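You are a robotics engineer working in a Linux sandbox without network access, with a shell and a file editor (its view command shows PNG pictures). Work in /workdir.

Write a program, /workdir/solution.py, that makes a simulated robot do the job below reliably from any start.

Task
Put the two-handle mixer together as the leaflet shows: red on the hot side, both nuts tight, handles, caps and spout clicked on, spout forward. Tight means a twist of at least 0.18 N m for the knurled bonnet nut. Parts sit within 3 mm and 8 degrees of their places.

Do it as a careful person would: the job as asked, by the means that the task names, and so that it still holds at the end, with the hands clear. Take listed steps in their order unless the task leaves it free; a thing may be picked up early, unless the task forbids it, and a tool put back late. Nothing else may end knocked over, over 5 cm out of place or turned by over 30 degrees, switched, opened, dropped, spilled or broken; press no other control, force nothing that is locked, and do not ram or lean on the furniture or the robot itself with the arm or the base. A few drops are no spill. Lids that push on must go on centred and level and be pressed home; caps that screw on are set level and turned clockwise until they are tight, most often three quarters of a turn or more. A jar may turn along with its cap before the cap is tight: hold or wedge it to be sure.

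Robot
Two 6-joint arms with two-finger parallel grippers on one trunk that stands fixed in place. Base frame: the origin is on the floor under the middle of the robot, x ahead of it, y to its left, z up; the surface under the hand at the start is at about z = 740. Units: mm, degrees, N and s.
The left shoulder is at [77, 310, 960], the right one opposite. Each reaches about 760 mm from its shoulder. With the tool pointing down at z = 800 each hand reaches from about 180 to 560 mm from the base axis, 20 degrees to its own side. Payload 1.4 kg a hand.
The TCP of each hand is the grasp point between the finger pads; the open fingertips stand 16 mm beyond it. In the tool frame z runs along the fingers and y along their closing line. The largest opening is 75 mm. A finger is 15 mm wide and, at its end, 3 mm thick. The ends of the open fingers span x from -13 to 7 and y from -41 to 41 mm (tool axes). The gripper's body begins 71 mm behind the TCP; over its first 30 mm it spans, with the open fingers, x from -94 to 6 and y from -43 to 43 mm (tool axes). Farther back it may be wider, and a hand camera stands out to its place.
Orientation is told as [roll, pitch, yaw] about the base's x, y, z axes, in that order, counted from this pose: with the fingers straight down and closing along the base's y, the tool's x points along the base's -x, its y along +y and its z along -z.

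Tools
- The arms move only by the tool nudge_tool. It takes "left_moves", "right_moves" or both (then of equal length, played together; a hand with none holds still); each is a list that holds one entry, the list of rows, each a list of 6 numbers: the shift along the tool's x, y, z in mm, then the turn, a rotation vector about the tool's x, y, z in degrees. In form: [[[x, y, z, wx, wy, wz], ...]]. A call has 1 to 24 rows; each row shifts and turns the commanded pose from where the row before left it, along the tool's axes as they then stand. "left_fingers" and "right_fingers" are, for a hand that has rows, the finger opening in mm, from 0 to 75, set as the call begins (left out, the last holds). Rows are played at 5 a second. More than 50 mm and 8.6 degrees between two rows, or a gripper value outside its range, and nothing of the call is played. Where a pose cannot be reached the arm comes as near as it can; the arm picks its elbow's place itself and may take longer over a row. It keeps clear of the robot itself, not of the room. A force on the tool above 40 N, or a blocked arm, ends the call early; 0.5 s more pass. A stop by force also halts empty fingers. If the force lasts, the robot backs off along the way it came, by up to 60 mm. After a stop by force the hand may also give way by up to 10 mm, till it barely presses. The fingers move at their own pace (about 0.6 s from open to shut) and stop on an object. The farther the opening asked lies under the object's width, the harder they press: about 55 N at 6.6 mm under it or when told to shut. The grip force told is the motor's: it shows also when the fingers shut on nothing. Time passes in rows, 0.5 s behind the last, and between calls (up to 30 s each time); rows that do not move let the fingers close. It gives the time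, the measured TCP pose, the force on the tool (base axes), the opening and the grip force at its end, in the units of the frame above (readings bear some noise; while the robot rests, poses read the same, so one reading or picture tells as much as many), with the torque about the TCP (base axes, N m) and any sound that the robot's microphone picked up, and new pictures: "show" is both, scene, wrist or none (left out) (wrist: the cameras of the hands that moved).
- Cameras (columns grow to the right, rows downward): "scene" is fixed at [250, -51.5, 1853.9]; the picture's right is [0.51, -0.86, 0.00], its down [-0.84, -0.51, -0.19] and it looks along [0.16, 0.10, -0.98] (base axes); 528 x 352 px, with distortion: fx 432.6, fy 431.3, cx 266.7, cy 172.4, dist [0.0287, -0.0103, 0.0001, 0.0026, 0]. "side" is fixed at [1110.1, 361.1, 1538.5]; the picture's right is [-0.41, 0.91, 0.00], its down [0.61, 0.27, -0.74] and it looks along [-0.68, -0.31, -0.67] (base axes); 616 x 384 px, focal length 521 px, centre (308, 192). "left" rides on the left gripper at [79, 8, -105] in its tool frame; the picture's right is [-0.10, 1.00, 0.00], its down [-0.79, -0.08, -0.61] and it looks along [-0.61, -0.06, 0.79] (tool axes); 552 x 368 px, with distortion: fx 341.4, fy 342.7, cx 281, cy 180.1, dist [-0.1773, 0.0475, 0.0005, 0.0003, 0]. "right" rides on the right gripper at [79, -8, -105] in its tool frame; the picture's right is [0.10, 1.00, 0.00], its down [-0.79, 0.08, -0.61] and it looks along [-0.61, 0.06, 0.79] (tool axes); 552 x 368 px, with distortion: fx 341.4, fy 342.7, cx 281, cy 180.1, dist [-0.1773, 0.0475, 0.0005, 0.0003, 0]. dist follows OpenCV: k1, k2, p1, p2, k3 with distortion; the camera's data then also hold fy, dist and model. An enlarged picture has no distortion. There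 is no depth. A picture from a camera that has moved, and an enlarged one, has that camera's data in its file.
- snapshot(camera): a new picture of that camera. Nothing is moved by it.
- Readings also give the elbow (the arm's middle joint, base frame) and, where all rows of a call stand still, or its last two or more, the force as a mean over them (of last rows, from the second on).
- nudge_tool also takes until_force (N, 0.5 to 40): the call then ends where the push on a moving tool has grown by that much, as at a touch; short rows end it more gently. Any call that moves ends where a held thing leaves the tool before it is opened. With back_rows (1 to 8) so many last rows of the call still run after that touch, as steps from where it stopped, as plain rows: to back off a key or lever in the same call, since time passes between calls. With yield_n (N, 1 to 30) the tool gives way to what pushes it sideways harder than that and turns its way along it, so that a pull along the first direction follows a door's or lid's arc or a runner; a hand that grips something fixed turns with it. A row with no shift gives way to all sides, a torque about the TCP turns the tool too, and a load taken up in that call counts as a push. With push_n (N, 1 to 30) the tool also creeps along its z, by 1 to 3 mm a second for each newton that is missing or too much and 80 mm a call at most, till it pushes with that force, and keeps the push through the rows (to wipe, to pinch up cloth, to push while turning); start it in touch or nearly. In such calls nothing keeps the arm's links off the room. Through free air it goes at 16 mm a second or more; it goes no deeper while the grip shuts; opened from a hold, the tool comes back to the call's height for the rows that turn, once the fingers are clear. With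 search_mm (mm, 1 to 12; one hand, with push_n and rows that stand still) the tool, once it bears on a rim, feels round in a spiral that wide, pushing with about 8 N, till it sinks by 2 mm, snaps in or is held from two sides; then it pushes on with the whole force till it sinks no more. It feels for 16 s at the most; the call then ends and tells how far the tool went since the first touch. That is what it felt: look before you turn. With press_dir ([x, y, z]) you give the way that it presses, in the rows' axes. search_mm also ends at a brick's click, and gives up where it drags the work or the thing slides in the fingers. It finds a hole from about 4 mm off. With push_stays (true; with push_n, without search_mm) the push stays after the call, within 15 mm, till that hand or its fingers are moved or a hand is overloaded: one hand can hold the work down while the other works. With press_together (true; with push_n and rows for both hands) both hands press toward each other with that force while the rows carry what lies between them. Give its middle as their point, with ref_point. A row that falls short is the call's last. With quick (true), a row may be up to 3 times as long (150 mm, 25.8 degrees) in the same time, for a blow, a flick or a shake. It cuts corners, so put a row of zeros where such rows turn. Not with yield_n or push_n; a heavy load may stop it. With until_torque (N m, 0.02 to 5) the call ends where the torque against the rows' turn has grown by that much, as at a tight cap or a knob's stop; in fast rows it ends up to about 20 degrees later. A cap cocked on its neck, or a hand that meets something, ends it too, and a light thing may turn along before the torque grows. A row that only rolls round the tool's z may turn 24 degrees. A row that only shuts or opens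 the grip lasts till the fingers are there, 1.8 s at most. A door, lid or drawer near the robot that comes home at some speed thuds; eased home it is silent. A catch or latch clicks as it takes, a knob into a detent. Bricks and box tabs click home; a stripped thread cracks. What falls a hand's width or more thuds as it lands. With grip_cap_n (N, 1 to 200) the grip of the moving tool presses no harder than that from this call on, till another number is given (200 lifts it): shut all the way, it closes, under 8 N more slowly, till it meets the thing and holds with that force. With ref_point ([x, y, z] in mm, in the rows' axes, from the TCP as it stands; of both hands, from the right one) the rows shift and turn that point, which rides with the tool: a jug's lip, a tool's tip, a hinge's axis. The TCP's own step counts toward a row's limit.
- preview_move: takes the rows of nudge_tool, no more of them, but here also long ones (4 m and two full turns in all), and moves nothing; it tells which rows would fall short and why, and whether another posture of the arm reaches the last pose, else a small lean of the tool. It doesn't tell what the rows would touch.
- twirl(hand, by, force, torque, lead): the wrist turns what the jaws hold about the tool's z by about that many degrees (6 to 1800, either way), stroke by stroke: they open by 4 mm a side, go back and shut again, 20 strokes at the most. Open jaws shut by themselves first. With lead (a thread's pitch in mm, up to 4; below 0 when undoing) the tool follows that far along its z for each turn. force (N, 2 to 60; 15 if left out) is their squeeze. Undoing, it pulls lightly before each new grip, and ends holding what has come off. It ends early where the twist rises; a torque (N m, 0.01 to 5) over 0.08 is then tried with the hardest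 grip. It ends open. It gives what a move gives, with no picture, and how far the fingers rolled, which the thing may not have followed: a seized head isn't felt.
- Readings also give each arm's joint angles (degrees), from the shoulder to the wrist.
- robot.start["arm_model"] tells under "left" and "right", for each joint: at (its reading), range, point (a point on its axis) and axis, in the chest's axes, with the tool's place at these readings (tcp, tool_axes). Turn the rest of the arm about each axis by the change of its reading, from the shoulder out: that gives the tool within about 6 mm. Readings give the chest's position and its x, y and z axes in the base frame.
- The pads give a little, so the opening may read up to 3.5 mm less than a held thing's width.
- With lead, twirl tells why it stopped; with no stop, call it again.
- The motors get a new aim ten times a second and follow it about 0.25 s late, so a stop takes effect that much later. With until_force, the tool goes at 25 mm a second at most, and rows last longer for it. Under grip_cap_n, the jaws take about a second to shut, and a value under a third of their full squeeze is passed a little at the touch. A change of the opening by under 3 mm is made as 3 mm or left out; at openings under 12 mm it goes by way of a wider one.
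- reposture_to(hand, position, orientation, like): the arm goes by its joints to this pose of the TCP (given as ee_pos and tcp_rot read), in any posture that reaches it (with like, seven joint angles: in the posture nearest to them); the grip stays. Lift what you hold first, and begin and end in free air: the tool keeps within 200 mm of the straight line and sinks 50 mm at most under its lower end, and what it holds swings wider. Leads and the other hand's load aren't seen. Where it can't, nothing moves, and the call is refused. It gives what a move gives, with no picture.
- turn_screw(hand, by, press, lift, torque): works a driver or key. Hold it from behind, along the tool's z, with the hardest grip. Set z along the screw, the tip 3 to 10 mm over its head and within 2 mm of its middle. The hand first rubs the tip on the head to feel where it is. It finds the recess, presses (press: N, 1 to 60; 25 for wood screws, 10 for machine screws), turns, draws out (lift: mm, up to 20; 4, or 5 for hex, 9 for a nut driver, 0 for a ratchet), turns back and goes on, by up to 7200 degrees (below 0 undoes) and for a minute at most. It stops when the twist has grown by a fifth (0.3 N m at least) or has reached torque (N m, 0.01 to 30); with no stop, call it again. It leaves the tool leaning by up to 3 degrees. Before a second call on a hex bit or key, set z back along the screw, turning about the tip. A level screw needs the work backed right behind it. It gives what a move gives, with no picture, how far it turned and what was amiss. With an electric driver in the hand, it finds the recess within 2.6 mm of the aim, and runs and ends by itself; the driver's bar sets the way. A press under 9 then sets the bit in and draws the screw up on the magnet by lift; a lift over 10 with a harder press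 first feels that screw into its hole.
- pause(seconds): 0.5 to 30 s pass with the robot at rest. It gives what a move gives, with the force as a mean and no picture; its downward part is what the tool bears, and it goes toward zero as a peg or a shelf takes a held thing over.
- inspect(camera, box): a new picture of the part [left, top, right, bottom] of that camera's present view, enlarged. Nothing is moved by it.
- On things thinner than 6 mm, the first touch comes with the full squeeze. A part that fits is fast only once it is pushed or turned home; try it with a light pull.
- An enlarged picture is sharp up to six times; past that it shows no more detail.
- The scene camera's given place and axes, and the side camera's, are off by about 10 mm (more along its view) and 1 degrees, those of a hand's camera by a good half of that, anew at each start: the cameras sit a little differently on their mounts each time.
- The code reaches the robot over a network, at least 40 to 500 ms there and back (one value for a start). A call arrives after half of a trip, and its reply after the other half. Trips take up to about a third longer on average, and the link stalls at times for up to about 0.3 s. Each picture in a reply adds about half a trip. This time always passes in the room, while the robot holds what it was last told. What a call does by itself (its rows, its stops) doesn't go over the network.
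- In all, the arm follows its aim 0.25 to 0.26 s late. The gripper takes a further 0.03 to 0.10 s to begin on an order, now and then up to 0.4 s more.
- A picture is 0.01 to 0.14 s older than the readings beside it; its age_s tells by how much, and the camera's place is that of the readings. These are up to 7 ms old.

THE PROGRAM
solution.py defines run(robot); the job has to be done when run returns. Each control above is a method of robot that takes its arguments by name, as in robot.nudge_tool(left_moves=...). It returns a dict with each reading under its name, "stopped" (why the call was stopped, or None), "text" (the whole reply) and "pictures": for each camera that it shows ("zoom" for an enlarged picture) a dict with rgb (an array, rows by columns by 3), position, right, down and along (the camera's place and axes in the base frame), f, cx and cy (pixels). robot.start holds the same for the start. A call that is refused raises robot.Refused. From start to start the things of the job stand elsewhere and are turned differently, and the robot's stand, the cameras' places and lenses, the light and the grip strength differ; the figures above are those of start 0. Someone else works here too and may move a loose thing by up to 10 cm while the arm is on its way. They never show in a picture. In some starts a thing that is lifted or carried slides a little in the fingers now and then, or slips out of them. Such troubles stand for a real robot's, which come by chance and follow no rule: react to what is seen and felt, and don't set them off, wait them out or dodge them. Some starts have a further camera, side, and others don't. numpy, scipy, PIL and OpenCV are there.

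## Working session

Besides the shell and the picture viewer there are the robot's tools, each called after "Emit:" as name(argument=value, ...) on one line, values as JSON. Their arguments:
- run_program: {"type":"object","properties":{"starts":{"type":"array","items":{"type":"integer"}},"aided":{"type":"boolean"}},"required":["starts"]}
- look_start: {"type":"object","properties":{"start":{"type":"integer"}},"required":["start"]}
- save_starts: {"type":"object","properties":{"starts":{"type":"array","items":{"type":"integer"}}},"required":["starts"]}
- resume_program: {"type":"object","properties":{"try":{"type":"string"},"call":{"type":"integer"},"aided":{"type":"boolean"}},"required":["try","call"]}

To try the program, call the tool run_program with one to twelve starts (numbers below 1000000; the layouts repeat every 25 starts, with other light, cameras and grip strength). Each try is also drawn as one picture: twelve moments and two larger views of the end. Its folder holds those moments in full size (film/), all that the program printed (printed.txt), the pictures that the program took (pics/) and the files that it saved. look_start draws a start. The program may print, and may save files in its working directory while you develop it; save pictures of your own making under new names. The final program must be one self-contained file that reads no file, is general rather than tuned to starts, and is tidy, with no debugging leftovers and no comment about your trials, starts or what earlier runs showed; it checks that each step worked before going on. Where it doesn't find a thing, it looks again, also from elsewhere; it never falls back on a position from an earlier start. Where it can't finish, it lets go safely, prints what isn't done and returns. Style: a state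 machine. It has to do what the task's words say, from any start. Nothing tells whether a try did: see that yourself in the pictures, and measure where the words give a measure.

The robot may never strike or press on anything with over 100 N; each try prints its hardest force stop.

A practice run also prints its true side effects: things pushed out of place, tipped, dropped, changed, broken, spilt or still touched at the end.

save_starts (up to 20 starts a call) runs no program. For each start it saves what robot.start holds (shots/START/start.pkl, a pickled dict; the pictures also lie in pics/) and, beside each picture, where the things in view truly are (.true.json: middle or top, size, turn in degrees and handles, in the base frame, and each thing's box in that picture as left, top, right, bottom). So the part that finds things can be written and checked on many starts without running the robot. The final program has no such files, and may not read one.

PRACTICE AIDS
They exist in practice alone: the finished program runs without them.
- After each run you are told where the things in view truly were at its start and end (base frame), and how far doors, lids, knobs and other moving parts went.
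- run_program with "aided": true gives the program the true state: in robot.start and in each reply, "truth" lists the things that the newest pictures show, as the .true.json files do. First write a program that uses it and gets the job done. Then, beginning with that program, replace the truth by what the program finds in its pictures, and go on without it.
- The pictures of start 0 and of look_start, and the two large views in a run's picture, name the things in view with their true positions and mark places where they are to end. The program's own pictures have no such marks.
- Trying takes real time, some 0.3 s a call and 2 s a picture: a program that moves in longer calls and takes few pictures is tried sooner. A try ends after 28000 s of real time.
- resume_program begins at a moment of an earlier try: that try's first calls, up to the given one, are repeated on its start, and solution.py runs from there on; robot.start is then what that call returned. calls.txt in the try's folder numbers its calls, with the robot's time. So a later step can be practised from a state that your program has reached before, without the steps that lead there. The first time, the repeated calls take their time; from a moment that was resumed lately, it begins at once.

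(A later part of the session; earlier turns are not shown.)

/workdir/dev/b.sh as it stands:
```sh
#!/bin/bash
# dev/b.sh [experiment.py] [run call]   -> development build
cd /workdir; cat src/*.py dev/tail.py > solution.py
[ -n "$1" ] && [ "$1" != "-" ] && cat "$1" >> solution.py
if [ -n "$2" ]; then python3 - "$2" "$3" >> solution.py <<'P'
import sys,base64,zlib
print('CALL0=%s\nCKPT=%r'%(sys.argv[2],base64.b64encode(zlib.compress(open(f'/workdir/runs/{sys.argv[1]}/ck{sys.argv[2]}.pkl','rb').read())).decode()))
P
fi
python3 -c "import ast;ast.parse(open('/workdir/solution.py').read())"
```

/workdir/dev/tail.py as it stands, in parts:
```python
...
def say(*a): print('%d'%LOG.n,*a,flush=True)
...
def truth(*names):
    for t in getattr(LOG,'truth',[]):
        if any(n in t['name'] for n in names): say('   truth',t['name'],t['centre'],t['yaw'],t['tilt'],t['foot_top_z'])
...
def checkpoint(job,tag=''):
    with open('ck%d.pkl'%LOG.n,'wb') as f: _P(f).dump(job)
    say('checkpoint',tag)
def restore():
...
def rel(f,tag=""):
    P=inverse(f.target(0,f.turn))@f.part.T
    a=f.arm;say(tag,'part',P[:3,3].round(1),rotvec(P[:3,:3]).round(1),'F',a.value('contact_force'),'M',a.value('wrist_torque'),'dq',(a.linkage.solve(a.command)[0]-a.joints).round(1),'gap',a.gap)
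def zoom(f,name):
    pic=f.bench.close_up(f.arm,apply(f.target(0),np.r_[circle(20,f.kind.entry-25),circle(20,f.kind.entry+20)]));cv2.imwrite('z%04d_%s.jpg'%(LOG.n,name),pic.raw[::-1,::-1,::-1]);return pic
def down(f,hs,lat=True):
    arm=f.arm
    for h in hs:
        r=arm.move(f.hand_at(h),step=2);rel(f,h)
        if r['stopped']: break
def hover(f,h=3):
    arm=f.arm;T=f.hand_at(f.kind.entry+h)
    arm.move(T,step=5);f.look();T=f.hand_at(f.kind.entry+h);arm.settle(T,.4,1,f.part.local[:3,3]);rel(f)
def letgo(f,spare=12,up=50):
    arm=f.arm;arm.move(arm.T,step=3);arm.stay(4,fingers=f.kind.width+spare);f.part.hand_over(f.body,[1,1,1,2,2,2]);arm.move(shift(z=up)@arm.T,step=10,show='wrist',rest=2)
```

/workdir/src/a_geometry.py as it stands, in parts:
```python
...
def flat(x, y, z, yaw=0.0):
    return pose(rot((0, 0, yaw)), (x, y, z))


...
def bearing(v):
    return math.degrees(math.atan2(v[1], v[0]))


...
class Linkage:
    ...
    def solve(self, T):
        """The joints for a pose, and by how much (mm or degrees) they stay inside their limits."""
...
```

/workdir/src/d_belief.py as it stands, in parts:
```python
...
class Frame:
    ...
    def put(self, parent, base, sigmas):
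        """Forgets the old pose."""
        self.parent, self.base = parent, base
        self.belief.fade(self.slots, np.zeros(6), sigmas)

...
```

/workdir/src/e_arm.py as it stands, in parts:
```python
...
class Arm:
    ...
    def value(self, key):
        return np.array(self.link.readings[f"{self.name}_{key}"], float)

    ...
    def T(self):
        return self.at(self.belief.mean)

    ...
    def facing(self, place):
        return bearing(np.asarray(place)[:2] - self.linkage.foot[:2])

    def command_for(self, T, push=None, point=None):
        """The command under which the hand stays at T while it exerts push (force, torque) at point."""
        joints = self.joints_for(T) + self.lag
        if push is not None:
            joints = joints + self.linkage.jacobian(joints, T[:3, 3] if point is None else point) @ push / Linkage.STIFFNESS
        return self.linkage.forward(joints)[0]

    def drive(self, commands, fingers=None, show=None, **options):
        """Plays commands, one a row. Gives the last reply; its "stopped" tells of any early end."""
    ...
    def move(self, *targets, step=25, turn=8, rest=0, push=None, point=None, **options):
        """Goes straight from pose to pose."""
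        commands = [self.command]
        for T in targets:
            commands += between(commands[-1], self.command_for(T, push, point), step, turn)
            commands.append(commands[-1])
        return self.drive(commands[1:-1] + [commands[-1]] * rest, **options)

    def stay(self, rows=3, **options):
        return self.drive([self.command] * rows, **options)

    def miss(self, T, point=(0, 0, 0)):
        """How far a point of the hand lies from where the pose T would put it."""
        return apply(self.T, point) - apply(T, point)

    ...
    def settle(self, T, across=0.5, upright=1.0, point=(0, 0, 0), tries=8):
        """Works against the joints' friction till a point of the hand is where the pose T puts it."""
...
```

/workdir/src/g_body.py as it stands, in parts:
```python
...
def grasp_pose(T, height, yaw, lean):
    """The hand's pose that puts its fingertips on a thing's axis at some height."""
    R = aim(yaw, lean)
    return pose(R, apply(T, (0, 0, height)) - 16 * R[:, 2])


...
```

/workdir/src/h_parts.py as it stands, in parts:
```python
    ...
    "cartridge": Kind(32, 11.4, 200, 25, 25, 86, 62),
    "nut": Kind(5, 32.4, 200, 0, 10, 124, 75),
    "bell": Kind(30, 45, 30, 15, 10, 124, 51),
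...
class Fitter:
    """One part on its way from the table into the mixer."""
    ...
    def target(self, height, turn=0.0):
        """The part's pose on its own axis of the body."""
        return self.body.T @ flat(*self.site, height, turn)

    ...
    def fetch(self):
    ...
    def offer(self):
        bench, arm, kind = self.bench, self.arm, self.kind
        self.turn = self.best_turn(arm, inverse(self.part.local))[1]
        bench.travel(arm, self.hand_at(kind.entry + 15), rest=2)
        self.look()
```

View /workdir/tmp/a.png

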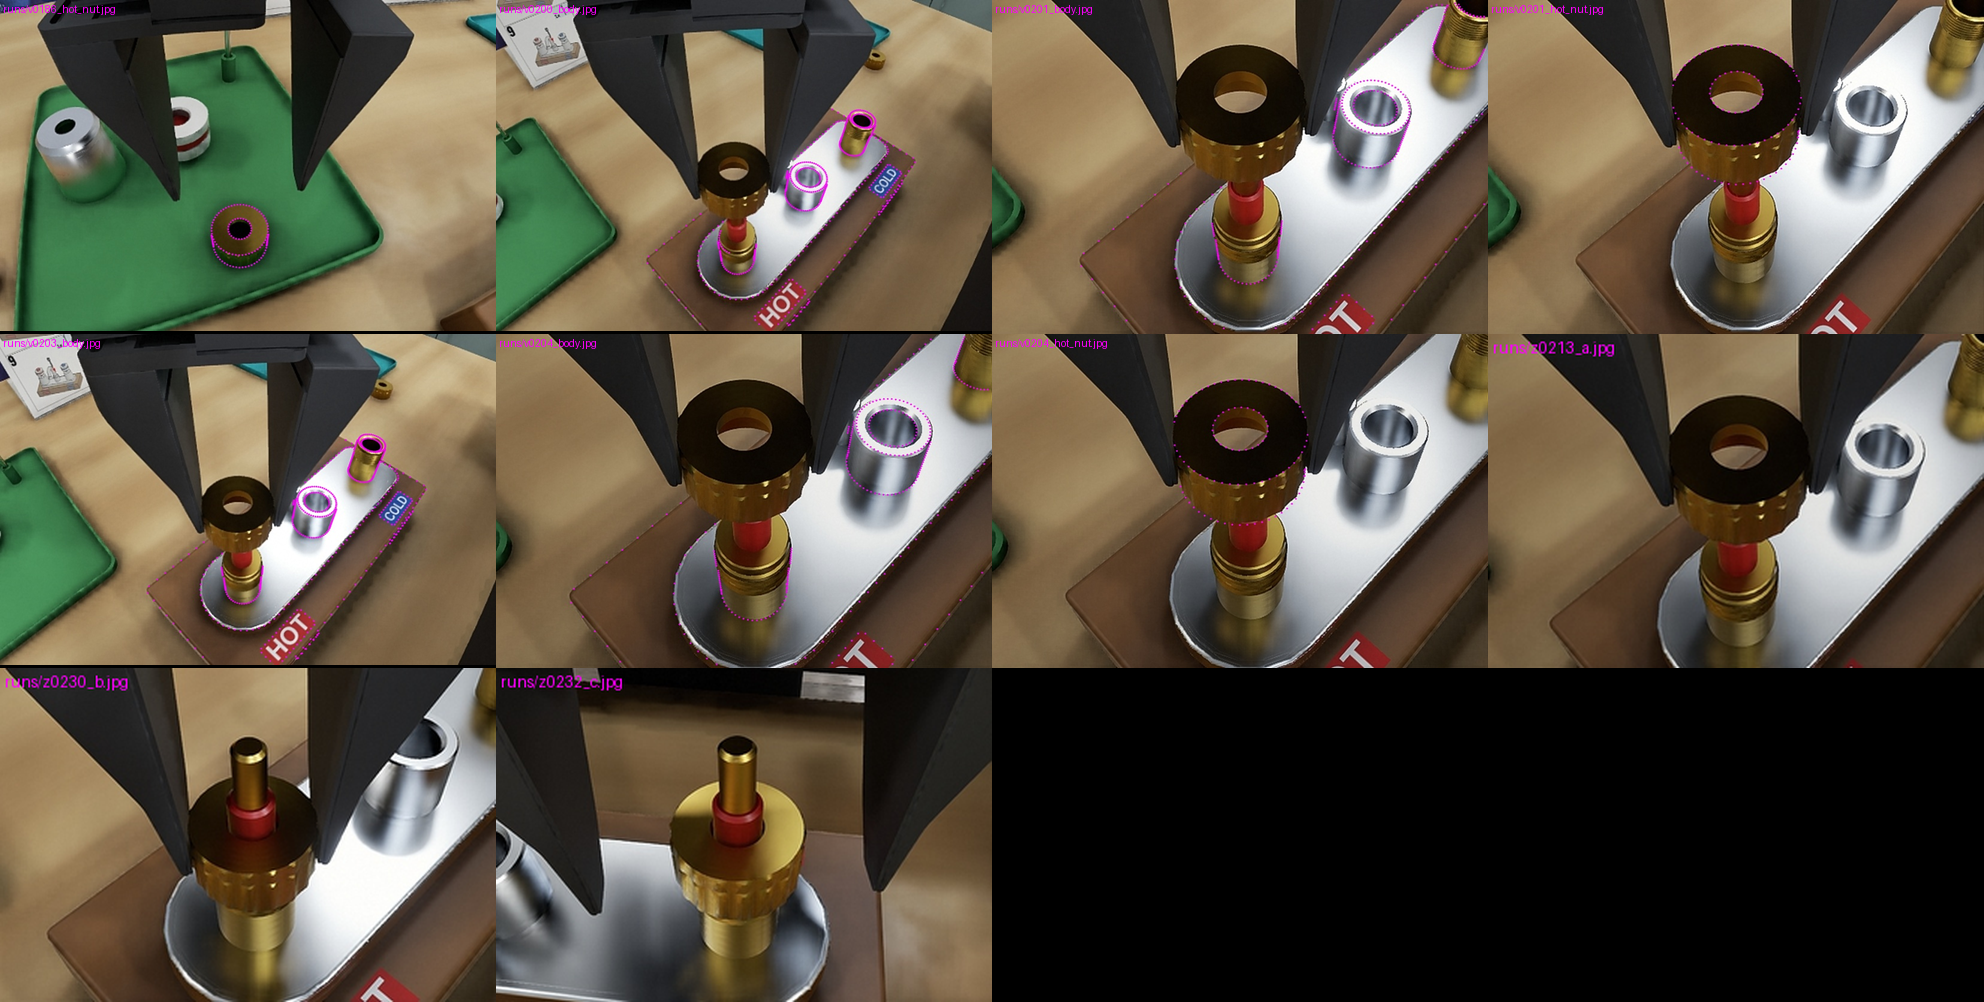

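```bash
cd /workdir; cat > dev/x6.py <<'E'
def main(R):
    f=restore();b=f.bench;arm=f.arm;body=f.body
    h=82.5;yaw=bearing(arm.T[:3,1])-90;face=arm.facing(arm.T[:3,3])
    def at(y,h): return grasp_pose(f.target(h),5,y,0)
    def show(tag):
        say(tag,'roll %.1f'%arm.joints[5],'miss',arm.miss(at(yaw,h),(0,0,16)).round(1),'F',arm.value('contact_force'),'M',arm.value('wrist_torque'),'dq',(arm.linkage.solve(arm.command)[0]-arm.joints).round(1),arm.gap)
    arm.lag[:]=0
    for stroke in range(6):
        while yaw-face>-80:
            yaw-=16
            r=arm.move(at(yaw,h-4),turn=4,step=5);show('s%d'%stroke)
            if abs(arm.value('wrist_torque')[2])>.5 or r['stopped']: break
        else:
            arm.move(at(yaw,h));arm.stay(3,fingers=52)
            arm.move(*[at(y,h) for y in np.linspace(yaw,face+90,8)[1:]]);yaw=face+90
            arm.settle(at(yaw,h),1,1.5,(0,0,16),4);arm.stay(4,fingers=0,show='wrist');truth('nut');checkpoint(f)
            continue
        break
    arm.stay(3,show='wrist');show('end');truth('nut','body');checkpoint(f)
E
dev/b.sh dev/x6.py 020_start0 230
```

```text
(no output)
```

Emit:
resume_program(try="020_start0", call=230, aided=true)

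```text
start 0: the program ran to its end; ended at 476 s after 98 calls; force stops 0; side effects: fc nut hot is still touched; picture: runs/021_start0/film.png
truly, at the start (base frame, mm): faucet body middle [537.0, -52.0, 783.0], turned -128.0 degrees; rubber seat middle [442.0, 146.0, 749.0], turned -10.0 degrees; hot cartridge middle [600.0, 230.0, 775.0], turned -90.0 degrees; cover bell middle [525.0, 290.0, 768.0], turned -90.0 degrees; rubber seat middle [445.0, -380.0, 749.0], turned -90.0 degrees; cold cartridge middle [600.0, -315.0, 775.0], turned -90.0 degrees; cover bell middle [525.0, -260.0, 768.0], turned -90.0 degrees; drain lift rod middle [600.0, 160.0, 794.0], turned -90.0 degrees; knurled bonnet nut middle [441.0, 205.0, 752.0], turned 18.0 degrees; red banded handle middle [529.0, 220.0, 759.0], turned 28.0 degrees; hot index cap middle [459.0, 366.0, 748.0], turned 37.0 degrees; knurled bonnet nut middle [383.0, -313.0, 748.0], turned 151.0 degrees; blue banded handle middle [525.0, -340.0, 759.0], turned -90.0 degrees; cold index cap middle [465.0, -280.0, 752.0], turned 140.0 degrees; faucet spout middle [564.0, -385.0, 801.0], turned -90.0 degrees; faucet fittings tray middle [525.0, -320.0, 754.0], turned -90.0 degrees
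truly, at the end (base frame, mm): faucet body middle [300.0, -6.0, 783.0], turned -90.0 degrees; hot cartridge middle [300.0, 70.0, 833.0], turned -122.0 degrees; cover bell middle [525.0, 290.0, 768.0], turned -90.0 degrees; rubber seat middle [445.0, -380.0, 749.0], turned -90.0 degrees; cold cartridge middle [600.0, -315.0, 775.0], turned -90.0 degrees; cover bell middle [525.0, -260.0, 768.0], turned -90.0 degrees; drain lift rod middle [600.0, 161.0, 794.0], turned -90.0 degrees; knurled bonnet nut middle [299.0, 70.0, 827.0], turned 101.0 degrees; red banded handle middle [529.0, 220.0, 759.0], turned 29.0 degrees; hot index cap middle [459.0, 366.0, 748.0], turned 37.0 degrees; knurled bonnet nut middle [383.0, -313.0, 748.0], turned 151.0 degrees; blue banded handle middle [525.0, -340.0, 759.0], turned -90.0 degrees; cold index cap middle [465.0, -280.0, 752.0], turned 140.0 degrees; faucet spout middle [564.0, -385.0, 801.0], turned -90.0 degrees; faucet tray middle [525.0, 230.0, 754.0], turned -90.0 degrees; faucet fittings tray middle [525.0, -320.0, 754.0], turned -90.0 degrees
1.3
299 s4 roll -35.0 miss [ 0.5  1.  -0.1] F [-1.4  2.1  1.8] M [0.01 0.11 0.07] dq [ 0.1  0.3  0.4 -0.9  0.2 -1.1] 31.3
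300 s4 roll -49.4 miss [ 0.6  0.6 -0.1] F [ 2.6 -1.   2.4] M [-0.01  0.21  0.06] dq [-0.1  0.4  0.3 -0.7 -0.1 -1.2] 31.3
301 s4 roll -64.4 miss [ 1.   0.4 -0.3] F [ 1.9 -2.9  2.7] M [0.16 0.18 0.05] dq [-0.1  0.3  0.4 -0.7 -0.2 -1. ] 31.3
302 s4 roll -79.5 miss [ 1.8  0.6 -0.4] F [ 1.9 -1.9  1.7] M [-0.03 -0.02  0.05] dq [-0.1  0.2  0.4 -0.6 -0.4 -1.1] 31.3
311    truth knurled bonnet nut [299.0, 70.0, 828.0] -82.0 0 [820.0, 837.0]
311    truth knurled bonnet nut [383.0, -313.0, 748.0] 151.0 0 [740.0, 757.0]
311 checkpoint 
312 s5 roll 65.6 miss [ 0.7 -0.1  0.6] F [-1.2  0.6  2.5] M [0.54 0.24 0.04] dq [-0.1  1.8 -0.9 -0.3  0.1 -1.6] 31.6
313 s5 roll 50.6 miss [0.5 0.1 0.5] F [-5.5  3.6  4.4] M [ 0.26 -0.01  0.04] dq [-0.   1.5 -0.6 -0.7  0.3 -1.6] 31.6
314 s5 roll 36.0 miss [ 0.1 -0.3  0.7] F [-4.1  1.4  1.6] M [ 0.35 -0.09  0.06] dq [-0.   1.6 -0.7 -0.6  0.4 -1.6] 31.6
315 s5 roll 21.3 miss [ 0.4 -0.   0.7] F [-2.8  2.8  1.9] M [0.06 0.02 0.07] dq [-0.   1.3 -0.2 -0.9  0.4 -1.2] 31.6
316 s5 roll 7.3 miss [ 0.1 -0.7  0.7] F [0.6 2.1 4.5] M [0.   0.13 0.04] dq [-0.2  1.   0.3 -1.4  0.2 -1.4] 31.6
317 s5 roll -6.7 miss [ 0.5 -0.4  0.8] F [-0.5 -0.8  5.3] M [ 0.07 -0.19  0.07] dq [-0.1  1.2  0.1 -1.1  0.2 -1.5] 31.6
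318 s5 roll -21.0 miss [ 0.4 -0.6  0.8] F [ 3.4 -2.6  5.6] M [0.09 0.14 0.11] dq [-0.2  1.1  0.3 -1.3  0.1 -1.2] 31.6
319 s5 roll -35.2 miss [ 0.7 -0.3  0.5] F [-0.6 -0.9  2.9] M [-0.05 -0.14  0.11] dq [-0.1  1.   0.4 -1.4  0.1 -1.3] 31.6
320 s5 roll -49.2 miss [ 0.8 -0.5  0.8] F [1.2 0.  4.7] M [-0.15 -0.02  0.06] dq [-0.3  0.8  0.7 -1.7 -0.2 -1.8] 31.6
321 s5 roll -64.5 miss [ 1.  -0.4  0.7] F [ 0.5 -2.1  5.5] M [0.02 0.19 0.04] dq [-0.3  1.   0.4 -1.4 -0.2 -1.4] 31.6
322 s5 roll -79.7 miss [ 1.3 -0.2  0.6] F [ 1.1 -2.1  5. ] M [0.04 0.01 0.05] dq [-0.3  1.   0.5 -1.4 -0.4 -1.5] 31.6
327    truth knurled bonnet nut [299.0, 70.0, 827.0] 101.0 0 [819.0, 836.0]
327    truth knurled bonnet nut [383.0, -313.0, 748.0] 151.0 0 [740.0, 757.0]
327 checkpoint 
328 end roll 80.2 miss [ 0.8  0.2 -1.7] F [-2.1  1.  -0.1] M [-0.02 -0.05  0.04] dq [-0.3  0.4 -0.4 -0.1 -0.2 -0.7] 31.9
328    truth faucet body [300.0, -6.0, 783.0] -90.0 0 [740.0, 826.0]
328    truth knurled bonnet nut [299.0, 70.0, 827.0] 101.0 0 [819.0, 836.0]
328    truth knurled bonnet nut [383.0, -313.0, 748.0] 151.0 0 [740.0, 757.0]
328 checkpoint 
calls 328 real 306 s
```

```bash
cd /workdir; cut -c1-200 runs/021_start0/printed.txt | head -60
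```

```text
231 s0 roll -11.2 miss [-0.4 -0.1 -0.7] F [-3.7  5.3  1.6] M [-0.08 -0.09  0.04] dq [ 0.   0.9 -0.5  0.2 -0.1 -1.1] 31.9
232 s0 roll -25.8 miss [ 0.3 -0.2 -0.5] F [ 2.5 -1.4  3.4] M [-0.18  0.04  0.1 ] dq [ 0.   0.7 -0.  -0.1 -0.1 -0.6] 31.9
233 s0 roll -39.7 miss [ 0.5 -0.2 -0.1] F [ 0.7 -1.5  4.1] M [-0.19  0.08  0.08] dq [ 0.1  0.6  0.2 -0.3 -0.1 -1. ] 31.9
234 s0 roll -54.6 miss [ 0.9  0.  -0.6] F [-1.9  1.3  2.6] M [0.08 0.06 0.11] dq [ 0.   0.5  0.2 -0.3 -0.3 -0.6] 31.9
235 s0 roll -69.2 miss [ 1.2 -0.6 -0.4] F [ 0.1 -1.7  3.3] M [-0.23 -0.26  0.06] dq [ 0.   0.3  0.5 -0.4 -0.2 -1. ] 31.9
236 s0 roll -84.9 miss [ 1.9 -0.3 -0.5] F [-0.3 -0.9  2.4] M [-0.06  0.05  0.08] dq [ 0.   0.4  0.3 -0.2 -0.4 -0.8] 31.9
242    truth knurled bonnet nut [300.0, 69.0, 831.0] -103.0 0 [822.0, 839.0]
242    truth knurled bonnet nut [383.0, -313.0, 748.0] 151.0 0 [740.0, 757.0]
242 checkpoint 
243 s1 roll 65.5 miss [ 0.  -1.2  0.3] F [ 1.4 -1.6  2.5] M [0.03 0.02 0.02] dq [-0.3  0.8 -0.2 -0.4  0.1 -0.8] 31.9
244 s1 roll 50.3 miss [ 1.2 -0.2  0.5] F [ 4.  -3.9  0.9] M [0.17 0.02 0.16] dq [ 0.2  0.8 -0.2 -0.3  0.4 -0.6] 31.9
245 s1 roll 36.0 miss [ 0.4 -0.2  0.5] F [-2.2  1.2  1.7] M [ 0.11 -0.02  0.06] dq [ 0.1  0.9 -0.3 -0.3  0.4 -1. ] 31.9
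246 s1 roll 21.5 miss [ 0.2 -0.4  0.5] F [-2.2  0.7  1. ] M [ 0.3  -0.05  0.11] dq [ 0.1  0.8 -0.2 -0.4  0.4 -0.8] 31.9
247 s1 roll 7.5 miss [ 0.2 -0.2  0.3] F [-1.1  0.3  1.9] M [0.14 0.12 0.07] dq [ 0.1  0.8 -0.2 -0.4  0.3 -1. ] 31.9
248 s1 roll -6.7 miss [ 0.3 -0.4  0.7] F [ 1.6 -0.4  3. ] M [-0.02  0.    0.09] dq [ 0.   0.7  0.1 -0.6  0.3 -0.8] 31.9
249 s1 roll -20.8 miss [ 0.4 -0.5  0.6] F [ 1.4 -2.1  4.5] M [-0.06 -0.26  0.08] dq [ 0.   0.4  0.4 -1.   0.3 -0.9] 31.9
250 s1 roll -35.2 miss [ 0.7 -0.5  0.6] F [ 4.  -5.4  2.3] M [-0.04  0.16  0.1 ] dq [-0.1  0.3  0.5 -1.  -0.  -0.8] 31.9
251 s1 roll -49.8 miss [ 0.9 -0.4  0.6] F [ 3.3 -4.3  4. ] M [0.22 0.32 0.12] dq [ 0.   0.7  0.1 -0.5  0.2 -0.7] 31.9
252 s1 roll -64.3 miss [ 1.1 -0.9  0.3] F [ 2.2 -2.4  4.7] M [0.02 0.15 0.08] dq [-0.2  0.4  0.4 -0.6 -0.2 -1. ] 31.9
253 s1 roll -79.8 miss [ 1.6 -0.1 -0.1] F [-3.2  3.7  1.6] M [-0.01  0.    0.09] dq [-0.   0.5  0.2 -0.5 -0.1 -0.7] 31.9
258    truth knurled bonnet nut [300.0, 70.0, 830.0] 83.0 0 [822.0, 839.0]
258    truth knurled bonnet nut [383.0, -313.0, 748.0] 151.0 0 [740.0, 757.0]
258 checkpoint 
259 s2 roll 65.4 miss [ 0.  -0.6 -0.2] F [-6.   5.1  1.2] M [-0.08 -0.13  0.11] dq [-0.1  0.9 -0.5 -0.1  0.2 -0.8] 31.6
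260 s2 roll 50.8 miss [-0.1 -0.9 -0. ] F [-3.   4.7 -0.3] M [ 0.02  0.15 -0.03] dq [-0.1  1.  -0.7  0.1  0.3 -1.1] 31.6
261 s2 roll 35.8 miss [-0.3 -0.6 -0.1] F [-4.4  3.9  0.2] M [-0.25 -0.15  0.11] dq [-0.   0.7 -0.2 -0.4  0.4 -0.8] 31.6
262 s2 roll 21.5 miss [ 0.9 -0.5 -0.1] F [ 0.6 -1.4  2.4] M [0.07 0.01 0.1 ] dq [ 0.1  0.8 -0.3 -0.2  0.4 -0.8] 31.6
263 s2 roll 7.3 miss [ 0.1 -0.9  0.1] F [-1.4  0.9  1. ] M [-0.04  0.01  0.12] dq [-0.   0.7 -0.1 -0.4  0.3 -0.8] 31.6
264 s2 roll -6.8 miss [-0.  -0.8  0.2] F [-4.4  4.2  1.4] M [-0.03 -0.04  0.14] dq [-0.   0.6  0.  -0.5  0.4 -0.8] 31.6
265 s2 roll -21.0 miss [ 0.5 -0.8  0. ] F [ 1.1 -2.5  2.1] M [-0.13 -0.07  0.11] dq [ 0.   0.7 -0.  -0.4  0.3 -0.7] 31.6
266 s2 roll -34.9 miss [ 0.7 -0.6  0.1] F [ 1.8 -2.2  3.6] M [0.01 0.08 0.08] dq [ 0.   0.4  0.3 -0.7  0.2 -1. ] 31.6
267 s2 roll -49.5 miss [ 0.8 -0.7  0.1] F [ 2.3 -3.   3.1] M [0.15 0.37 0.1 ] dq [-0.   0.5  0.2 -0.6  0.1 -0.9] 31.6
268 s2 roll -64.4 miss [ 0.9 -0.9  0.2] F [ 1.3 -3.4  3.4] M [0.1  0.29 0.1 ] dq [-0.1  0.5  0.2 -0.5  0.  -0.9] 31.6
269 s2 roll -79.5 miss [ 1.1 -0.7 -0.2] F [ 0.5 -1.2  5.4] M [0.02 0.09 0.08] dq [-0.   0.3  0.4 -0.7  0.1 -1. ] 31.6
275    truth knurled bonnet nut [300.0, 70.0, 830.0] -90.0 0 [821.0, 838.0]
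275    truth knurled bonnet nut [383.0, -313.0, 748.0] 151.0 0 [740.0, 757.0]
275 checkpoint 
276 s3 roll 66.0 miss [-0.2 -0.6 -0.6] F [-3.1  1.4 -0.4] M [0.05 0.01 0.06] dq [-0.2  0.7 -0.4 -0.1  0.1 -1.5] 31.3
277 s3 roll 50.8 miss [-0.6 -0.8 -0.4] F [-2.   2.   0.2] M [ 0.24 -0.05  0.1 ] dq [-0.   0.7 -0.3 -0.2  0.5 -1.3] 31.3
278 s3 roll 36.1 miss [-0.8 -0.2 -0.3] F [-5.   2.8  0.3] M [ 0.11 -0.13  0.09] dq [-0.   0.8 -0.4 -0.2  0.4 -1.1] 31.3
279 s3 roll 21.9 miss [-0.4 -0.5 -0.5] F [-1.3  0.5  0.8] M [0.38 0.1  0.09] dq [ 0.   1.  -0.7  0.3  0.5 -1.3] 31.3
280 s3 roll 7.5 miss [-0.1 -0.6 -0.3] F [ 2.  -2.   1.5] M [-0.11  0.11  0.1 ] dq [-0.   0.6 -0.1 -0.2  0.3 -1.1] 31.3
281 s3 roll -6.7 miss [-0.1 -0.4 -0.3] F [ 1.4 -2.5  2.1] M [-0.04  0.12  0.07] dq [ 0.   0.6 -0.1 -0.3  0.4 -1. ] 31.3
282 s3 roll -20.7 miss [ 0.2 -0.3 -0.1] F [ 2.2 -1.3  2.9] M [-0.02  0.22  0.12] dq [ 0.   0.6 -0.  -0.3  0.3 -1.1] 31.3
283 s3 roll -35.0 miss [ 0.7  0.  -0.3] F [ 5.5 -7.2  2. ] M [0.18 0.24 0.1 ] dq [ 0.1  0.3  0.4 -0.6  0.3 -1.1] 31.3
284 s3 roll -49.6 miss [ 0.6 -0.2 -0.4] F [ 4.5 -2.8  1.2] M [-0.11  0.34  0.01] dq [ 0.   0.6  0.1 -0.3  0.3 -0.9] 31.3
285 s3 roll -64.2 miss [ 1.  -0.4 -0.7] F [0.2 0.8 3.8] M [-0.15 -0.01  0.09] dq [-0.   0.1  0.5 -0.6  0.1 -1.2] 31.3
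286 s3 roll -79.9 miss [ 1.2 -0.6 -0.5] F [ 1.3 -2.7  3.1] M [0.1  0.35 0.03] dq [-0.1  0.3  0.3 -0.4  0.1 -0.7] 31.3
291    truth knurled bonnet nut [300.0, 70.0, 829.0] 95.0 0 [820.0, 837.0]
291    truth knurled bonnet nut [383.0, -313.0, 748.0] 151.0 0 [740.0, 757.0]
291 checkpoint 
292 s4 roll 65.8 miss [-0.7 -0.5 -0.5] F [-4.2  3.8  0.1] M [0.06 0.1  0.14] dq [-0.3  0.9 -0.5 -0.   0.1 -1.3] 31.3
293 s4 roll 50.7 miss [-0.8  0.2 -0.5] F [-6.4  4.2  0.8] M [-0.1  -0.16  0.12] dq [ 0.   0.9 -0.6 -0.   0.4 -1.2] 31.3
294 s4 roll 36.0 miss [-1.2 -0.1 -0.3] F [-0.7  0.8  0. ] M [0.07 0.06 0.13] dq [-0.   1.  -0.7  0.   0.5 -1.1] 31.3
295 s4 roll 21.6 miss [-1.3  0.4 -0.3] F [-3.3  2.7  0.1] M [0.03 0.19 0.09] dq [ 0.   0.7 -0.4 -0.3  0.5 -1. ] 31.3
296 s4 roll 7.4 miss [-0.8  0.2  0.1] F [ 3.5 -2.5  0.9] M [-0.05  0.23  0.11] dq [ 0.   0.7 -0.2 -0.4  0.5 -0.9] 31.3
297 s4 roll -6.6 miss [-0.6  0.6 -0.2] F [-0.7  1.3  2.7] M [-0.07  0.02  0.03] dq [ 0.2  0.7 -0.3 -0.3  0.6 -1. ] 31.3
298 s4 roll -20.7 miss [-0.1  0.5 -0. ] F [ 2.5 -2.2  2.8] M [-0.13  0.34  0.07] dq [ 0.1  0.6 -0.  -0.5  0.4 -1. ] 31.3
299 s4 roll -35.0 miss [ 0.5  1.  -0.1] F [-1.4  2.1  1.8] M [0.01 0.11 0.07] dq [ 0.1  0.3  0.4 -0.9  0.2 -1.1] 31.3
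300 s4 roll -49.4 miss [ 0.6  0.6 -0.1] F [ 2.6 -1.   2.4] M [-0.01  0.21  0.06] dq [-0.1  0.4  0.3 -0.7 -0.1 -1.2] 31.3
```

```bash
cd /workdir; cat > dev/x6.py <<'E'
def main(R):
    f=restore();b=f.bench;arm=f.arm;body=f.body
    h=79;yaw=bearing(arm.T[:3,1])-90;face=arm.facing(arm.T[:3,3])
    def at(y,h): return grasp_pose(f.target(h),5,y,0)
    def show(tag):
        say(tag,'roll %.1f'%arm.joints[5],'miss',arm.miss(at(yaw,h),(0,0,16)).round(1),'F',arm.value('contact_force'),'M',arm.value('wrist_torque'),'dq',(arm.linkage.solve(arm.command)[0]-arm.joints).round(1),arm.gap)
    def arc(a,b_,h,step): return [arm.command_for(at(y,h)) for y in np.linspace(a,b_,int(abs(a-b_)/step)+2)]
    arm.lag[:]=0
    for stroke in range(8):
        arm.move(at(yaw,h-4))
        r=arm.drive(arc(yaw,face-90,h-4,8.2)[1:],until_torque=.2)
        yaw=bearing(arm.T[:3,1])-90;show('s%d'%stroke)
        if r['stopped']: break
        h-=.75
        arm.move(at(yaw,h));arm.stay(3,fingers=52)
        arm.drive(arc(yaw,face+90,h,8.2)[1:]);yaw=face+90
        arm.settle(at(yaw,h),1,1.5,(0,0,16),4);arm.stay(4,fingers=0);checkpoint(f)
    arm.stay(3,show='wrist');show('end');truth('nut','body');checkpoint(f)
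    for k in range(8):
        yaw-=1;arm.move(at(yaw,h-2),rest=1);show(k)
        if abs(arm.value('wrist_torque')[2])>.6: break
    arm.stay(3,show='wrist');show('end');truth('nut','body');checkpoint(f)
E
dev/b.sh dev/x6.py 021_start0 328
```

```text
(no output)
```

Emit:
resume_program(try="021_start0", call=328, aided=true)

```text
start 0: the program ran to its end; ended at 492 s after 12 calls; force stops 0; side effects: fc nut hot is still touched; picture: runs/022_start0/film.png
truly, at the start (base frame, mm): faucet body middle [537.0, -52.0, 783.0], turned -128.0 degrees; rubber seat middle [442.0, 146.0, 749.0], turned -10.0 degrees; hot cartridge middle [600.0, 230.0, 775.0], turned -90.0 degrees; cover bell middle [525.0, 290.0, 768.0], turned -90.0 degrees; rubber seat middle [445.0, -380.0, 749.0], turned -90.0 degrees; cold cartridge middle [600.0, -315.0, 775.0], turned -90.0 degrees; cover bell middle [525.0, -260.0, 768.0], turned -90.0 degrees; drain lift rod middle [600.0, 160.0, 794.0], turned -90.0 degrees; knurled bonnet nut middle [441.0, 205.0, 752.0], turned 18.0 degrees; red banded handle middle [529.0, 220.0, 759.0], turned 28.0 degrees; hot index cap middle [459.0, 366.0, 748.0], turned 37.0 degrees; knurled bonnet nut middle [383.0, -313.0, 748.0], turned 151.0 degrees; blue banded handle middle [525.0, -340.0, 759.0], turned -90.0 degrees; cold index cap middle [465.0, -280.0, 752.0], turned 140.0 degrees; faucet spout middle [564.0, -385.0, 801.0], turned -90.0 degrees; faucet fittings tray middle [525.0, -320.0, 754.0], turned -90.0 degrees
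truly, at the end (base frame, mm): faucet body middle [300.0, -6.0, 783.0], turned -90.0 degrees; hot cartridge middle [300.0, 70.0, 833.0], turned -122.0 degrees; cover bell middle [525.0, 290.0, 768.0], turned -90.0 degrees; rubber seat middle [445.0, -380.0, 749.0], turned -90.0 degrees; cold cartridge middle [600.0, -315.0, 775.0], turned -90.0 degrees; cover bell middle [525.0, -260.0, 768.0], turned -90.0 degrees; drain lift rod middle [600.0, 161.0, 794.0], turned -90.0 degrees; knurled bonnet nut middle [299.0, 70.0, 827.0], turned -20.0 degrees; red banded handle middle [529.0, 220.0, 759.0], turned 29.0 degrees; hot index cap middle [459.0, 366.0, 748.0], turned 37.0 degrees; knurled bonnet nut middle [383.0, -313.0, 748.0], turned 151.0 degrees; blue banded handle middle [525.0, -340.0, 759.0], turned -90.0 degrees; cold index cap middle [465.0, -280.0, 752.0], turned 140.0 degrees; faucet spout middle [564.0, -385.0, 801.0], turned -90.0 degrees; faucet tray middle [525.0, 230.0, 754.0], turned -90.0 degrees; faucet fittings tray middle [525.0, -320.0, 754.0], turned -90.0 degrees
   [330] nudge_tool: stopped in row 16 (left hand): the torque grew by the amount asked; the commanded pose is now the measured one
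330 s0 roll -25.5 miss [ 0.3 -0.3  1.7] F [-1.3  2.7  0.6] M [-0.06  0.45 -0.16] dq [0. 0. 0. 0. 0. 0.] 31.6
331 end roll -25.5 miss [ 0.6 -0.3  1.7] F [-0.8  2.2 -0.6] M [-0.05  0.15 -0.17] dq [-0.  -0.   0.   0.  -0.1  0.1] 31.6
331    truth faucet body [300.0, -6.0, 783.0] -90.0 0 [740.0, 826.0]
331    truth knurled bonnet nut [299.0, 70.0, 827.0] -18.0 0 [818.0, 835.0]
331    truth knurled bonnet nut [383.0, -313.0, 748.0] 151.0 0 [740.0, 757.0]
331 checkpoint 
332 0 roll -25.4 miss [ 0.6 -0.6  1.5] F [-1.9  1.9  1.8] M [-0.08 -0.35 -0.1 ] dq [ 0.1  0.4  0.3 -0.4  0.  -0.8] 31.6
333 1 roll -25.5 miss [ 0.4 -0.9  1.5] F [-1.3  0.   2.1] M [-0.06 -0.07  0.08] dq [ 0.2  0.3  0.5 -0.4  0.  -1.6] 31.6
334 2 roll -25.6 miss [ 0.3 -1.1  1.5] F [0.2 1.2 1.6] M [-0.07  0.02  0.23] dq [ 0.2  0.3  0.6 -0.5  0.  -2.4] 31.6
335 3 roll -25.7 miss [ 0.3 -1.2  1.5] F [-1.1  0.7  2.1] M [-0.02 -0.05  0.38] dq [ 0.3  0.2  0.7 -0.5  0.  -3.2] 31.6
336 4 roll -25.8 miss [ 0.2 -1.3  1.5] F [0.6 0.7 1.2] M [-0.01 -0.08  0.43] dq [ 0.4  0.1  0.8 -0.6  0.  -3.9] 31.6
337 5 roll -26.1 miss [ 0.3 -1.4  1.5] F [-0.1 -1.1  2.3] M [ 0.04 -0.2   0.5 ] dq [ 0.5  0.1  0.8 -0.5  0.1 -4.5] 31.6
338 6 roll -26.8 miss [ 0.3 -1.3  1.5] F [-0.1 -0.8  1.4] M [-0.02 -0.34  0.56] dq [ 0.5 -0.   1.  -0.6  0.1 -4.8] 31.6
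339 7 roll -27.3 miss [ 0.3 -1.3  1.5] F [ 0.3 -2.   2.1] M [-0.03 -0.26  0.55] dq [ 0.6 -0.   1.  -0.7  0.1 -5.1] 31.6
340 end roll -27.6 miss [ 0.3 -1.3  1.5] F [-0.1 -1.5  1.9] M [ 0.05 -0.15  0.53] dq [ 0.5 -0.   1.  -0.7  0.1 -4.9] 31.6
340    truth faucet body [300.0, -6.0, 783.0] -90.0 0 [740.0, 826.0]
340    truth knurled bonnet nut [299.0, 70.0, 827.0] -20.0 0 [818.0, 835.0]
340    truth knurled bonnet nut [383.0, -313.0, 748.0] 151.0 0 [740.0, 757.0]
340 checkpoint 
calls 340 real 36 s
```

```bash
cd /workdir; cat > dev/x6b.py <<'E'
def main(R):
    f=restore();b=f.bench;arm=f.arm;body=f.body
    h=79;yaw=bearing(arm.T[:3,1])-90;face=arm.facing(arm.T[:3,3])
    def at(y,h): return grasp_pose(f.target(h),5,y,0)
    def show(tag):
        say(tag,'cmd %.1f yaw %.1f'%(yaw,bearing(arm.T[:3,1])-90),'miss',arm.miss(at(yaw,h),(0,0,16)).round(1),'M',arm.value('wrist_torque')[2],'dq %.1f'%(arm.linkage.solve(arm.command)[0]-arm.joints)[5])
    def arc(a,b_,h,step): return [arm.command_for(at(y,h)) for y in np.linspace(a,b_,int(abs(a-b_)/step)+2)]
    arm.lag[:]=0
    arm.move(at(yaw,h-4))
    r=arm.drive(arc(yaw,yaw-92,h-4,8.2)[1:]);yaw-=92;show('')
    for k in range(22):
        yaw-=2.5;arm.move(at(yaw,h-2),rest=1);show(k)
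    arm.stay(3,show='wrist');show('end');truth('nut','body')
E
dev/b.sh dev/x6b.py 021_start0 328
```

```text
(no output)
```

Emit:
resume_program(try="021_start0", call=328, aided=true)

```text
start 0: the program ran to its end; ended at 504 s after 25 calls; force stops 0; side effects: fc nut hot is still touched; picture: runs/023_start0/film.png
truly, at the start (base frame, mm): faucet body middle [537.0, -52.0, 783.0], turned -128.0 degrees; rubber seat middle [442.0, 146.0, 749.0], turned -10.0 degrees; hot cartridge middle [600.0, 230.0, 775.0], turned -90.0 degrees; cover bell middle [525.0, 290.0, 768.0], turned -90.0 degrees; rubber seat middle [445.0, -380.0, 749.0], turned -90.0 degrees; cold cartridge middle [600.0, -315.0, 775.0], turned -90.0 degrees; cover bell middle [525.0, -260.0, 768.0], turned -90.0 degrees; drain lift rod middle [600.0, 160.0, 794.0], turned -90.0 degrees; knurled bonnet nut middle [441.0, 205.0, 752.0], turned 18.0 degrees; red banded handle middle [529.0, 220.0, 759.0], turned 28.0 degrees; hot index cap middle [459.0, 366.0, 748.0], turned 37.0 degrees; knurled bonnet nut middle [383.0, -313.0, 748.0], turned 151.0 degrees; blue banded handle middle [525.0, -340.0, 759.0], turned -90.0 degrees; cold index cap middle [465.0, -280.0, 752.0], turned 140.0 degrees; faucet spout middle [564.0, -385.0, 801.0], turned -90.0 degrees; faucet fittings tray middle [525.0, -320.0, 754.0], turned -90.0 degrees
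truly, at the end (base frame, mm): faucet body middle [300.0, -6.0, 783.0], turned -90.0 degrees; hot cartridge middle [300.0, 70.0, 833.0], turned -122.0 degrees; cover bell middle [525.0, 290.0, 768.0], turned -90.0 degrees; rubber seat middle [445.0, -380.0, 749.0], turned -90.0 degrees; cold cartridge middle [600.0, -315.0, 775.0], turned -90.0 degrees; cover bell middle [525.0, -260.0, 768.0], turned -90.0 degrees; drain lift rod middle [600.0, 161.0, 794.0], turned -90.0 degrees; knurled bonnet nut middle [299.0, 70.0, 827.0], turned -22.0 degrees; red banded handle middle [529.0, 220.0, 759.0], turned 29.0 degrees; hot index cap middle [459.0, 366.0, 748.0], turned 37.0 degrees; knurled bonnet nut middle [383.0, -313.0, 748.0], turned 151.0 degrees; blue banded handle middle [525.0, -340.0, 759.0], turned -90.0 degrees; cold index cap middle [465.0, -280.0, 752.0], turned 140.0 degrees; faucet spout middle [564.0, -385.0, 801.0], turned -90.0 degrees; faucet tray middle [525.0, 230.0, 754.0], turned -90.0 degrees; faucet fittings tray middle [525.0, -320.0, 754.0], turned -90.0 degrees
330  cmd -46.4 yaw -45.1 miss [-0.4 -0.2  1.4] M 0.11 dq -1.0
331 0 cmd -48.9 yaw -47.6 miss [-0.2 -0.4  1.7] M 0.08 dq -1.0
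332 1 cmd -51.4 yaw -50.1 miss [-0.1 -0.6  1.7] M 0.01 dq -1.0
333 2 cmd -53.9 yaw -52.6 miss [-0.1 -0.6  1.7] M 0.07 dq -1.0
334 3 cmd -56.4 yaw -55.2 miss [-0.1 -0.3  1.6] M 0.06 dq -0.9
335 4 cmd -58.9 yaw -57.5 miss [-0.1 -0.3  1.6] M 0.09 dq -1.1
336 5 cmd -61.4 yaw -59.8 miss [-0.1 -0.3  1.7] M 0.08 dq -1.3
337 6 cmd -63.9 yaw -62.1 miss [-0.  -0.4  1.6] M 0.1 dq -1.5
338 7 cmd -66.4 yaw -64.3 miss [ 0.  -0.4  1.7] M 0.23 dq -1.7
339 8 cmd -68.9 yaw -66.6 miss [ 0.  -0.4  1.7] M 0.2 dq -1.9
340 9 cmd -71.4 yaw -68.7 miss [ 0.1 -0.3  2. ] M 0.27 dq -2.2
341 10 cmd -73.9 yaw -70.5 miss [ 0.1 -0.3  2. ] M 0.35 dq -2.9
342 11 cmd -76.4 yaw -72.3 miss [ 0.1 -0.3  1.9] M 0.44 dq -3.6
343 12 cmd -78.9 yaw -74.7 miss [ 0.1 -0.3  2. ] M 0.46 dq -3.7
344 13 cmd -81.4 yaw -76.6 miss [ 0.1 -0.3  2. ] M 0.51 dq -4.2
345 14 cmd -83.9 yaw -79.0 miss [ 0.4 -0.3  2.2] M 0.69 dq -4.4
346 15 cmd -86.4 yaw -81.8 miss [ 0.1 -0.6  1.9] M 0.56 dq -4.3
347 16 cmd -88.9 yaw -84.5 miss [ 0.2 -0.2  1.7] M 0.48 dq -4.0
348 17 cmd -91.4 yaw -87.7 miss [ 0.2 -0.6  1.6] M 0.4 dq -3.5
349 18 cmd -93.9 yaw -90.7 miss [ 0.3 -1.   1.8] M 0.22 dq -3.1
350 19 cmd -96.4 yaw -94.3 miss [ 0.3 -1.5  1.7] M 0.24 dq -2.0
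351 20 cmd -98.9 yaw -95.6 miss [ 0.1 -1.8  1.6] M 0.35 dq -3.2
352 21 cmd -101.4 yaw -97.4 miss [ 0.1 -2.1  1.5] M 0.49 dq -3.7
353 end cmd -101.4 yaw -97.6 miss [ 0.1 -2.1  1.5] M 0.44 dq -3.5
353    truth faucet body [300.0, -6.0, 783.0] -90.0 0 [740.0, 826.0]
353    truth knurled bonnet nut [299.0, 70.0, 827.0] -22.0 0 [818.0, 835.0]
353    truth knurled bonnet nut [383.0, -313.0, 748.0] 151.0 0 [740.0, 757.0]
calls 353 real 61 s
```

```bash
cd /workdir; sed -i 's/10, 124, 75)/10, 124, 78.5)/' src/h_parts.py
cat > dev/x7.py <<'E'
def main(R):
    f=restore();b=f.bench;body=b.things['body'];letgo(f,20);f.part.put(body,flat(-76,0,78.5),[.3]*6)
    f=Fitter(b,'hot bell');f.fetch()
    f.offer();rel(f);hover(f);zoom(f,'a')
    down(f,[120,110,100,90,80,72,66,62,58,54,50,46,43])
    zoom(f,'b');letgo(f);truth('bell');f.part.put(body,flat(-76,0,51),[.3]*6);checkpoint(b)
    f=Fitter(b,'hot handle');f.fetch()
    f.offer();rel(f);hover(f);zoom(f,'a');checkpoint(f);truth('red')
    down(f,[124,121,118,115,112,109,106,103,100,97]);truth('red');zoom(f,'b');truth('red');checkpoint(f)
E
dev/b.sh dev/x7.py 022_start0 340
```

```text
(no output)
```

Emit:
resume_program(try="022_start0", call=340, aided=true)

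```text
start 0: the program ran to its end; ended at 614 s after 87 calls; force stops 0; side effects: fc handle hot is still touched; picture: runs/024_start0/film.png
truly, at the start (base frame, mm): faucet body middle [537.0, -52.0, 783.0], turned -128.0 degrees; rubber seat middle [442.0, 146.0, 749.0], turned -10.0 degrees; hot cartridge middle [600.0, 230.0, 775.0], turned -90.0 degrees; cover bell middle [525.0, 290.0, 768.0], turned -90.0 degrees; rubber seat middle [445.0, -380.0, 749.0], turned -90.0 degrees; cold cartridge middle [600.0, -315.0, 775.0], turned -90.0 degrees; cover bell middle [525.0, -260.0, 768.0], turned -90.0 degrees; drain lift rod middle [600.0, 160.0, 794.0], turned -90.0 degrees; knurled bonnet nut middle [441.0, 205.0, 752.0], turned 18.0 degrees; red banded handle middle [529.0, 220.0, 759.0], turned 28.0 degrees; hot index cap middle [459.0, 366.0, 748.0], turned 37.0 degrees; knurled bonnet nut middle [383.0, -313.0, 748.0], turned 151.0 degrees; blue banded handle middle [525.0, -340.0, 759.0], turned -90.0 degrees; cold index cap middle [465.0, -280.0, 752.0], turned 140.0 degrees; faucet spout middle [564.0, -385.0, 801.0], turned -90.0 degrees; faucet fittings tray middle [525.0, -320.0, 754.0], turned -90.0 degrees
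truly, at the end (base frame, mm): faucet body middle [300.0, -6.0, 783.0], turned -90.0 degrees; hot cartridge middle [300.0, 70.0, 833.0], turned -122.0 degrees; cover bell middle [300.0, 70.0, 816.0], turned -129.0 degrees; rubber seat middle [445.0, -380.0, 749.0], turned -90.0 degrees; cold cartridge middle [600.0, -315.0, 775.0], turned -90.0 degrees; cover bell middle [525.0, -260.0, 768.0], turned -90.0 degrees; drain lift rod middle [606.0, 162.0, 794.0], turned -92.0 degrees; knurled bonnet nut middle [299.0, 70.0, 827.0], turned -20.0 degrees; red banded handle middle [300.0, 69.0, 865.0], turned -1.0 degrees; hot index cap middle [459.0, 366.0, 748.0], turned 37.0 degrees; knurled bonnet nut middle [383.0, -313.0, 748.0], turned 151.0 degrees; blue banded handle middle [525.0, -340.0, 759.0], turned -90.0 degrees; cold index cap middle [465.0, -280.0, 752.0], turned 140.0 degrees; faucet spout middle [564.0, -385.0, 801.0], turned -90.0 degrees; faucet tray middle [529.0, 230.0, 754.0], turned -89.0 degrees; faucet fittings tray middle [525.0, -320.0, 754.0], turned -90.0 degrees
k 0.50 off [-0.6 -0.5  0.1 -0.2 -0.1 -0.4] moved [-0.  0.  0.  0.  0.  0.] sur 2 0.3s
404   see hot handle  ok 0.42 off [-0.1  2.7 -1.4 -2.2  0.6  0. ] moved [-0.   2.4 -1.1 -2.4  0.4 -0. ] sur 9 0.2s
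404   see body  ok 0.49 off [-0.   0.1  0.1 -0.1  0.1  0.1] moved [ 0.  0.  0.  0.  0. -0.] sur 1 0.2s
404  part [  2.2   2.7 140.1] [-2.7  0.3  1.3] F [ 0.7  1.1 -0.2] M [ 0.03  0.02 -0.02] dq [-0.2 -0.3  1.  -1.1 -0.1 -1.3] gap 42.9
406   see body  ok 0.53 off [-0.4  1.  -0.  -0.  -0.   0.1] moved [-0.  0.  0.  0.  0.  0.] sur 3 0.3s
407   see hot handle zoom ok 0.47 off [-0.3  0.7 -0.5  0.3  0.5 -0. ] moved [-0.1  0.5 -0.4  0.2  0.3  0. ] sur 4 0.1s
407   see body zoom ok 0.49 off [-0.1 -0.   0.1 -0.1 -0.   0.1] moved [-0.  0.  0.  0.  0.  0.] sur 2 0.2s
415  part [  0.2   0.3 127.3] [ 0.1 -0.   0. ] F [ 2.3 -2.4  0.7] M [ 0.05  0.01 -0.02] dq [-0.1 -1.1  0.7 -0.3 -0.4 -1.2] gap 42.9
416 checkpoint 
416    truth red banded handle [300.0, 70.0, 884.0] -1.0 1 [868.0, 900.0]
417 124 part [  0.6  -1.2 125.2] [ 0.   0.  -0.1] F [ 2.2 -2.  -1.4] M [ 0.04  0.03 -0.06] dq [-0.2 -0.9  0.6 -0.6 -0.4 -1.2] gap 42.9
418 121 part [  0.2  -0.3 123.5] [ 0.3 -0.   0. ] F [-0.6 -0.4 -0.1] M [0.04 0.02 0.03] dq [-0.1 -0.7  0.7 -0.5 -0.4 -1.2] gap 42.9
419 118 part [  0.1   0.5 122.1] [ 0.5 -0.   0. ] F [-0.2  0.8  0.5] M [ 0.02 -0.01 -0.02] dq [-0.1 -0.5  0.9 -0.7 -0.4 -1.2] gap 42.9
420 115 part [  0.2   0.5 119.3] [ 0.6 -0.   0. ] F [-0.3 -0.6  0.5] M [ 0.02 -0.02 -0.02] dq [-0.1 -0.4  0.8 -0.6 -0.5 -1.2] gap 42.9
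421 112 part [ -0.2  -0.  116.2] [ 0.5 -0.   0. ] F [0.2 0.2 0.5] M [0.02 0.04 0.03] dq [-0.1 -0.4  0.7 -0.7 -0.4 -1.2] gap 42.9
422 109 part [  0.8   0.5 112. ] [ 0.5  0.  -0.1] F [ 1.  -1.3  2.2] M [ 0.1   0.06 -0.04] dq [-0.3 -0.6  0.7 -0.4 -0.5 -1.2] gap 42.9
423 106 part [ -0.2   0.4 109.4] [ 0.5 -0.1  0.1] F [-0.9  0.5  0.8] M [0.07 0.05 0.05] dq [-0.  -0.5  0.7 -0.5 -0.4 -1.2] gap 42.9
424 103 part [  0.6   0.4 108. ] [ 0.5 -0.1 -0. ] F [ 1.5 -0.9  3.3] M [0.11 0.06 0.01] dq [-0.2 -0.4  0.9 -0.9 -0.4 -1.2] gap 42.9
425 100 part [  0.6   0.6 107.5] [ 0.6 -0.1 -0. ] F [ 1.9 -1.7  5.2] M [0.11 0.12 0.03] dq [-0.2 -0.1  1.2 -1.3 -0.4 -1.2] gap 42.9
426 97 part [  1.3   0.7 107.5] [ 0.6 -0.1 -0.1] F [ 2.1 -1.1  8.7] M [0.11 0.1  0.  ] dq [-0.3  0.1  1.6 -2.  -0.4 -1.2] gap 42.9
426    truth red banded handle [300.0, 69.0, 865.0] -1.0 1 [849.0, 881.0]
427    truth red banded handle [300.0, 69.0, 865.0] -1.0 1 [849.0, 881.0]
427 checkpoint 
calls 427 real 145 s
```

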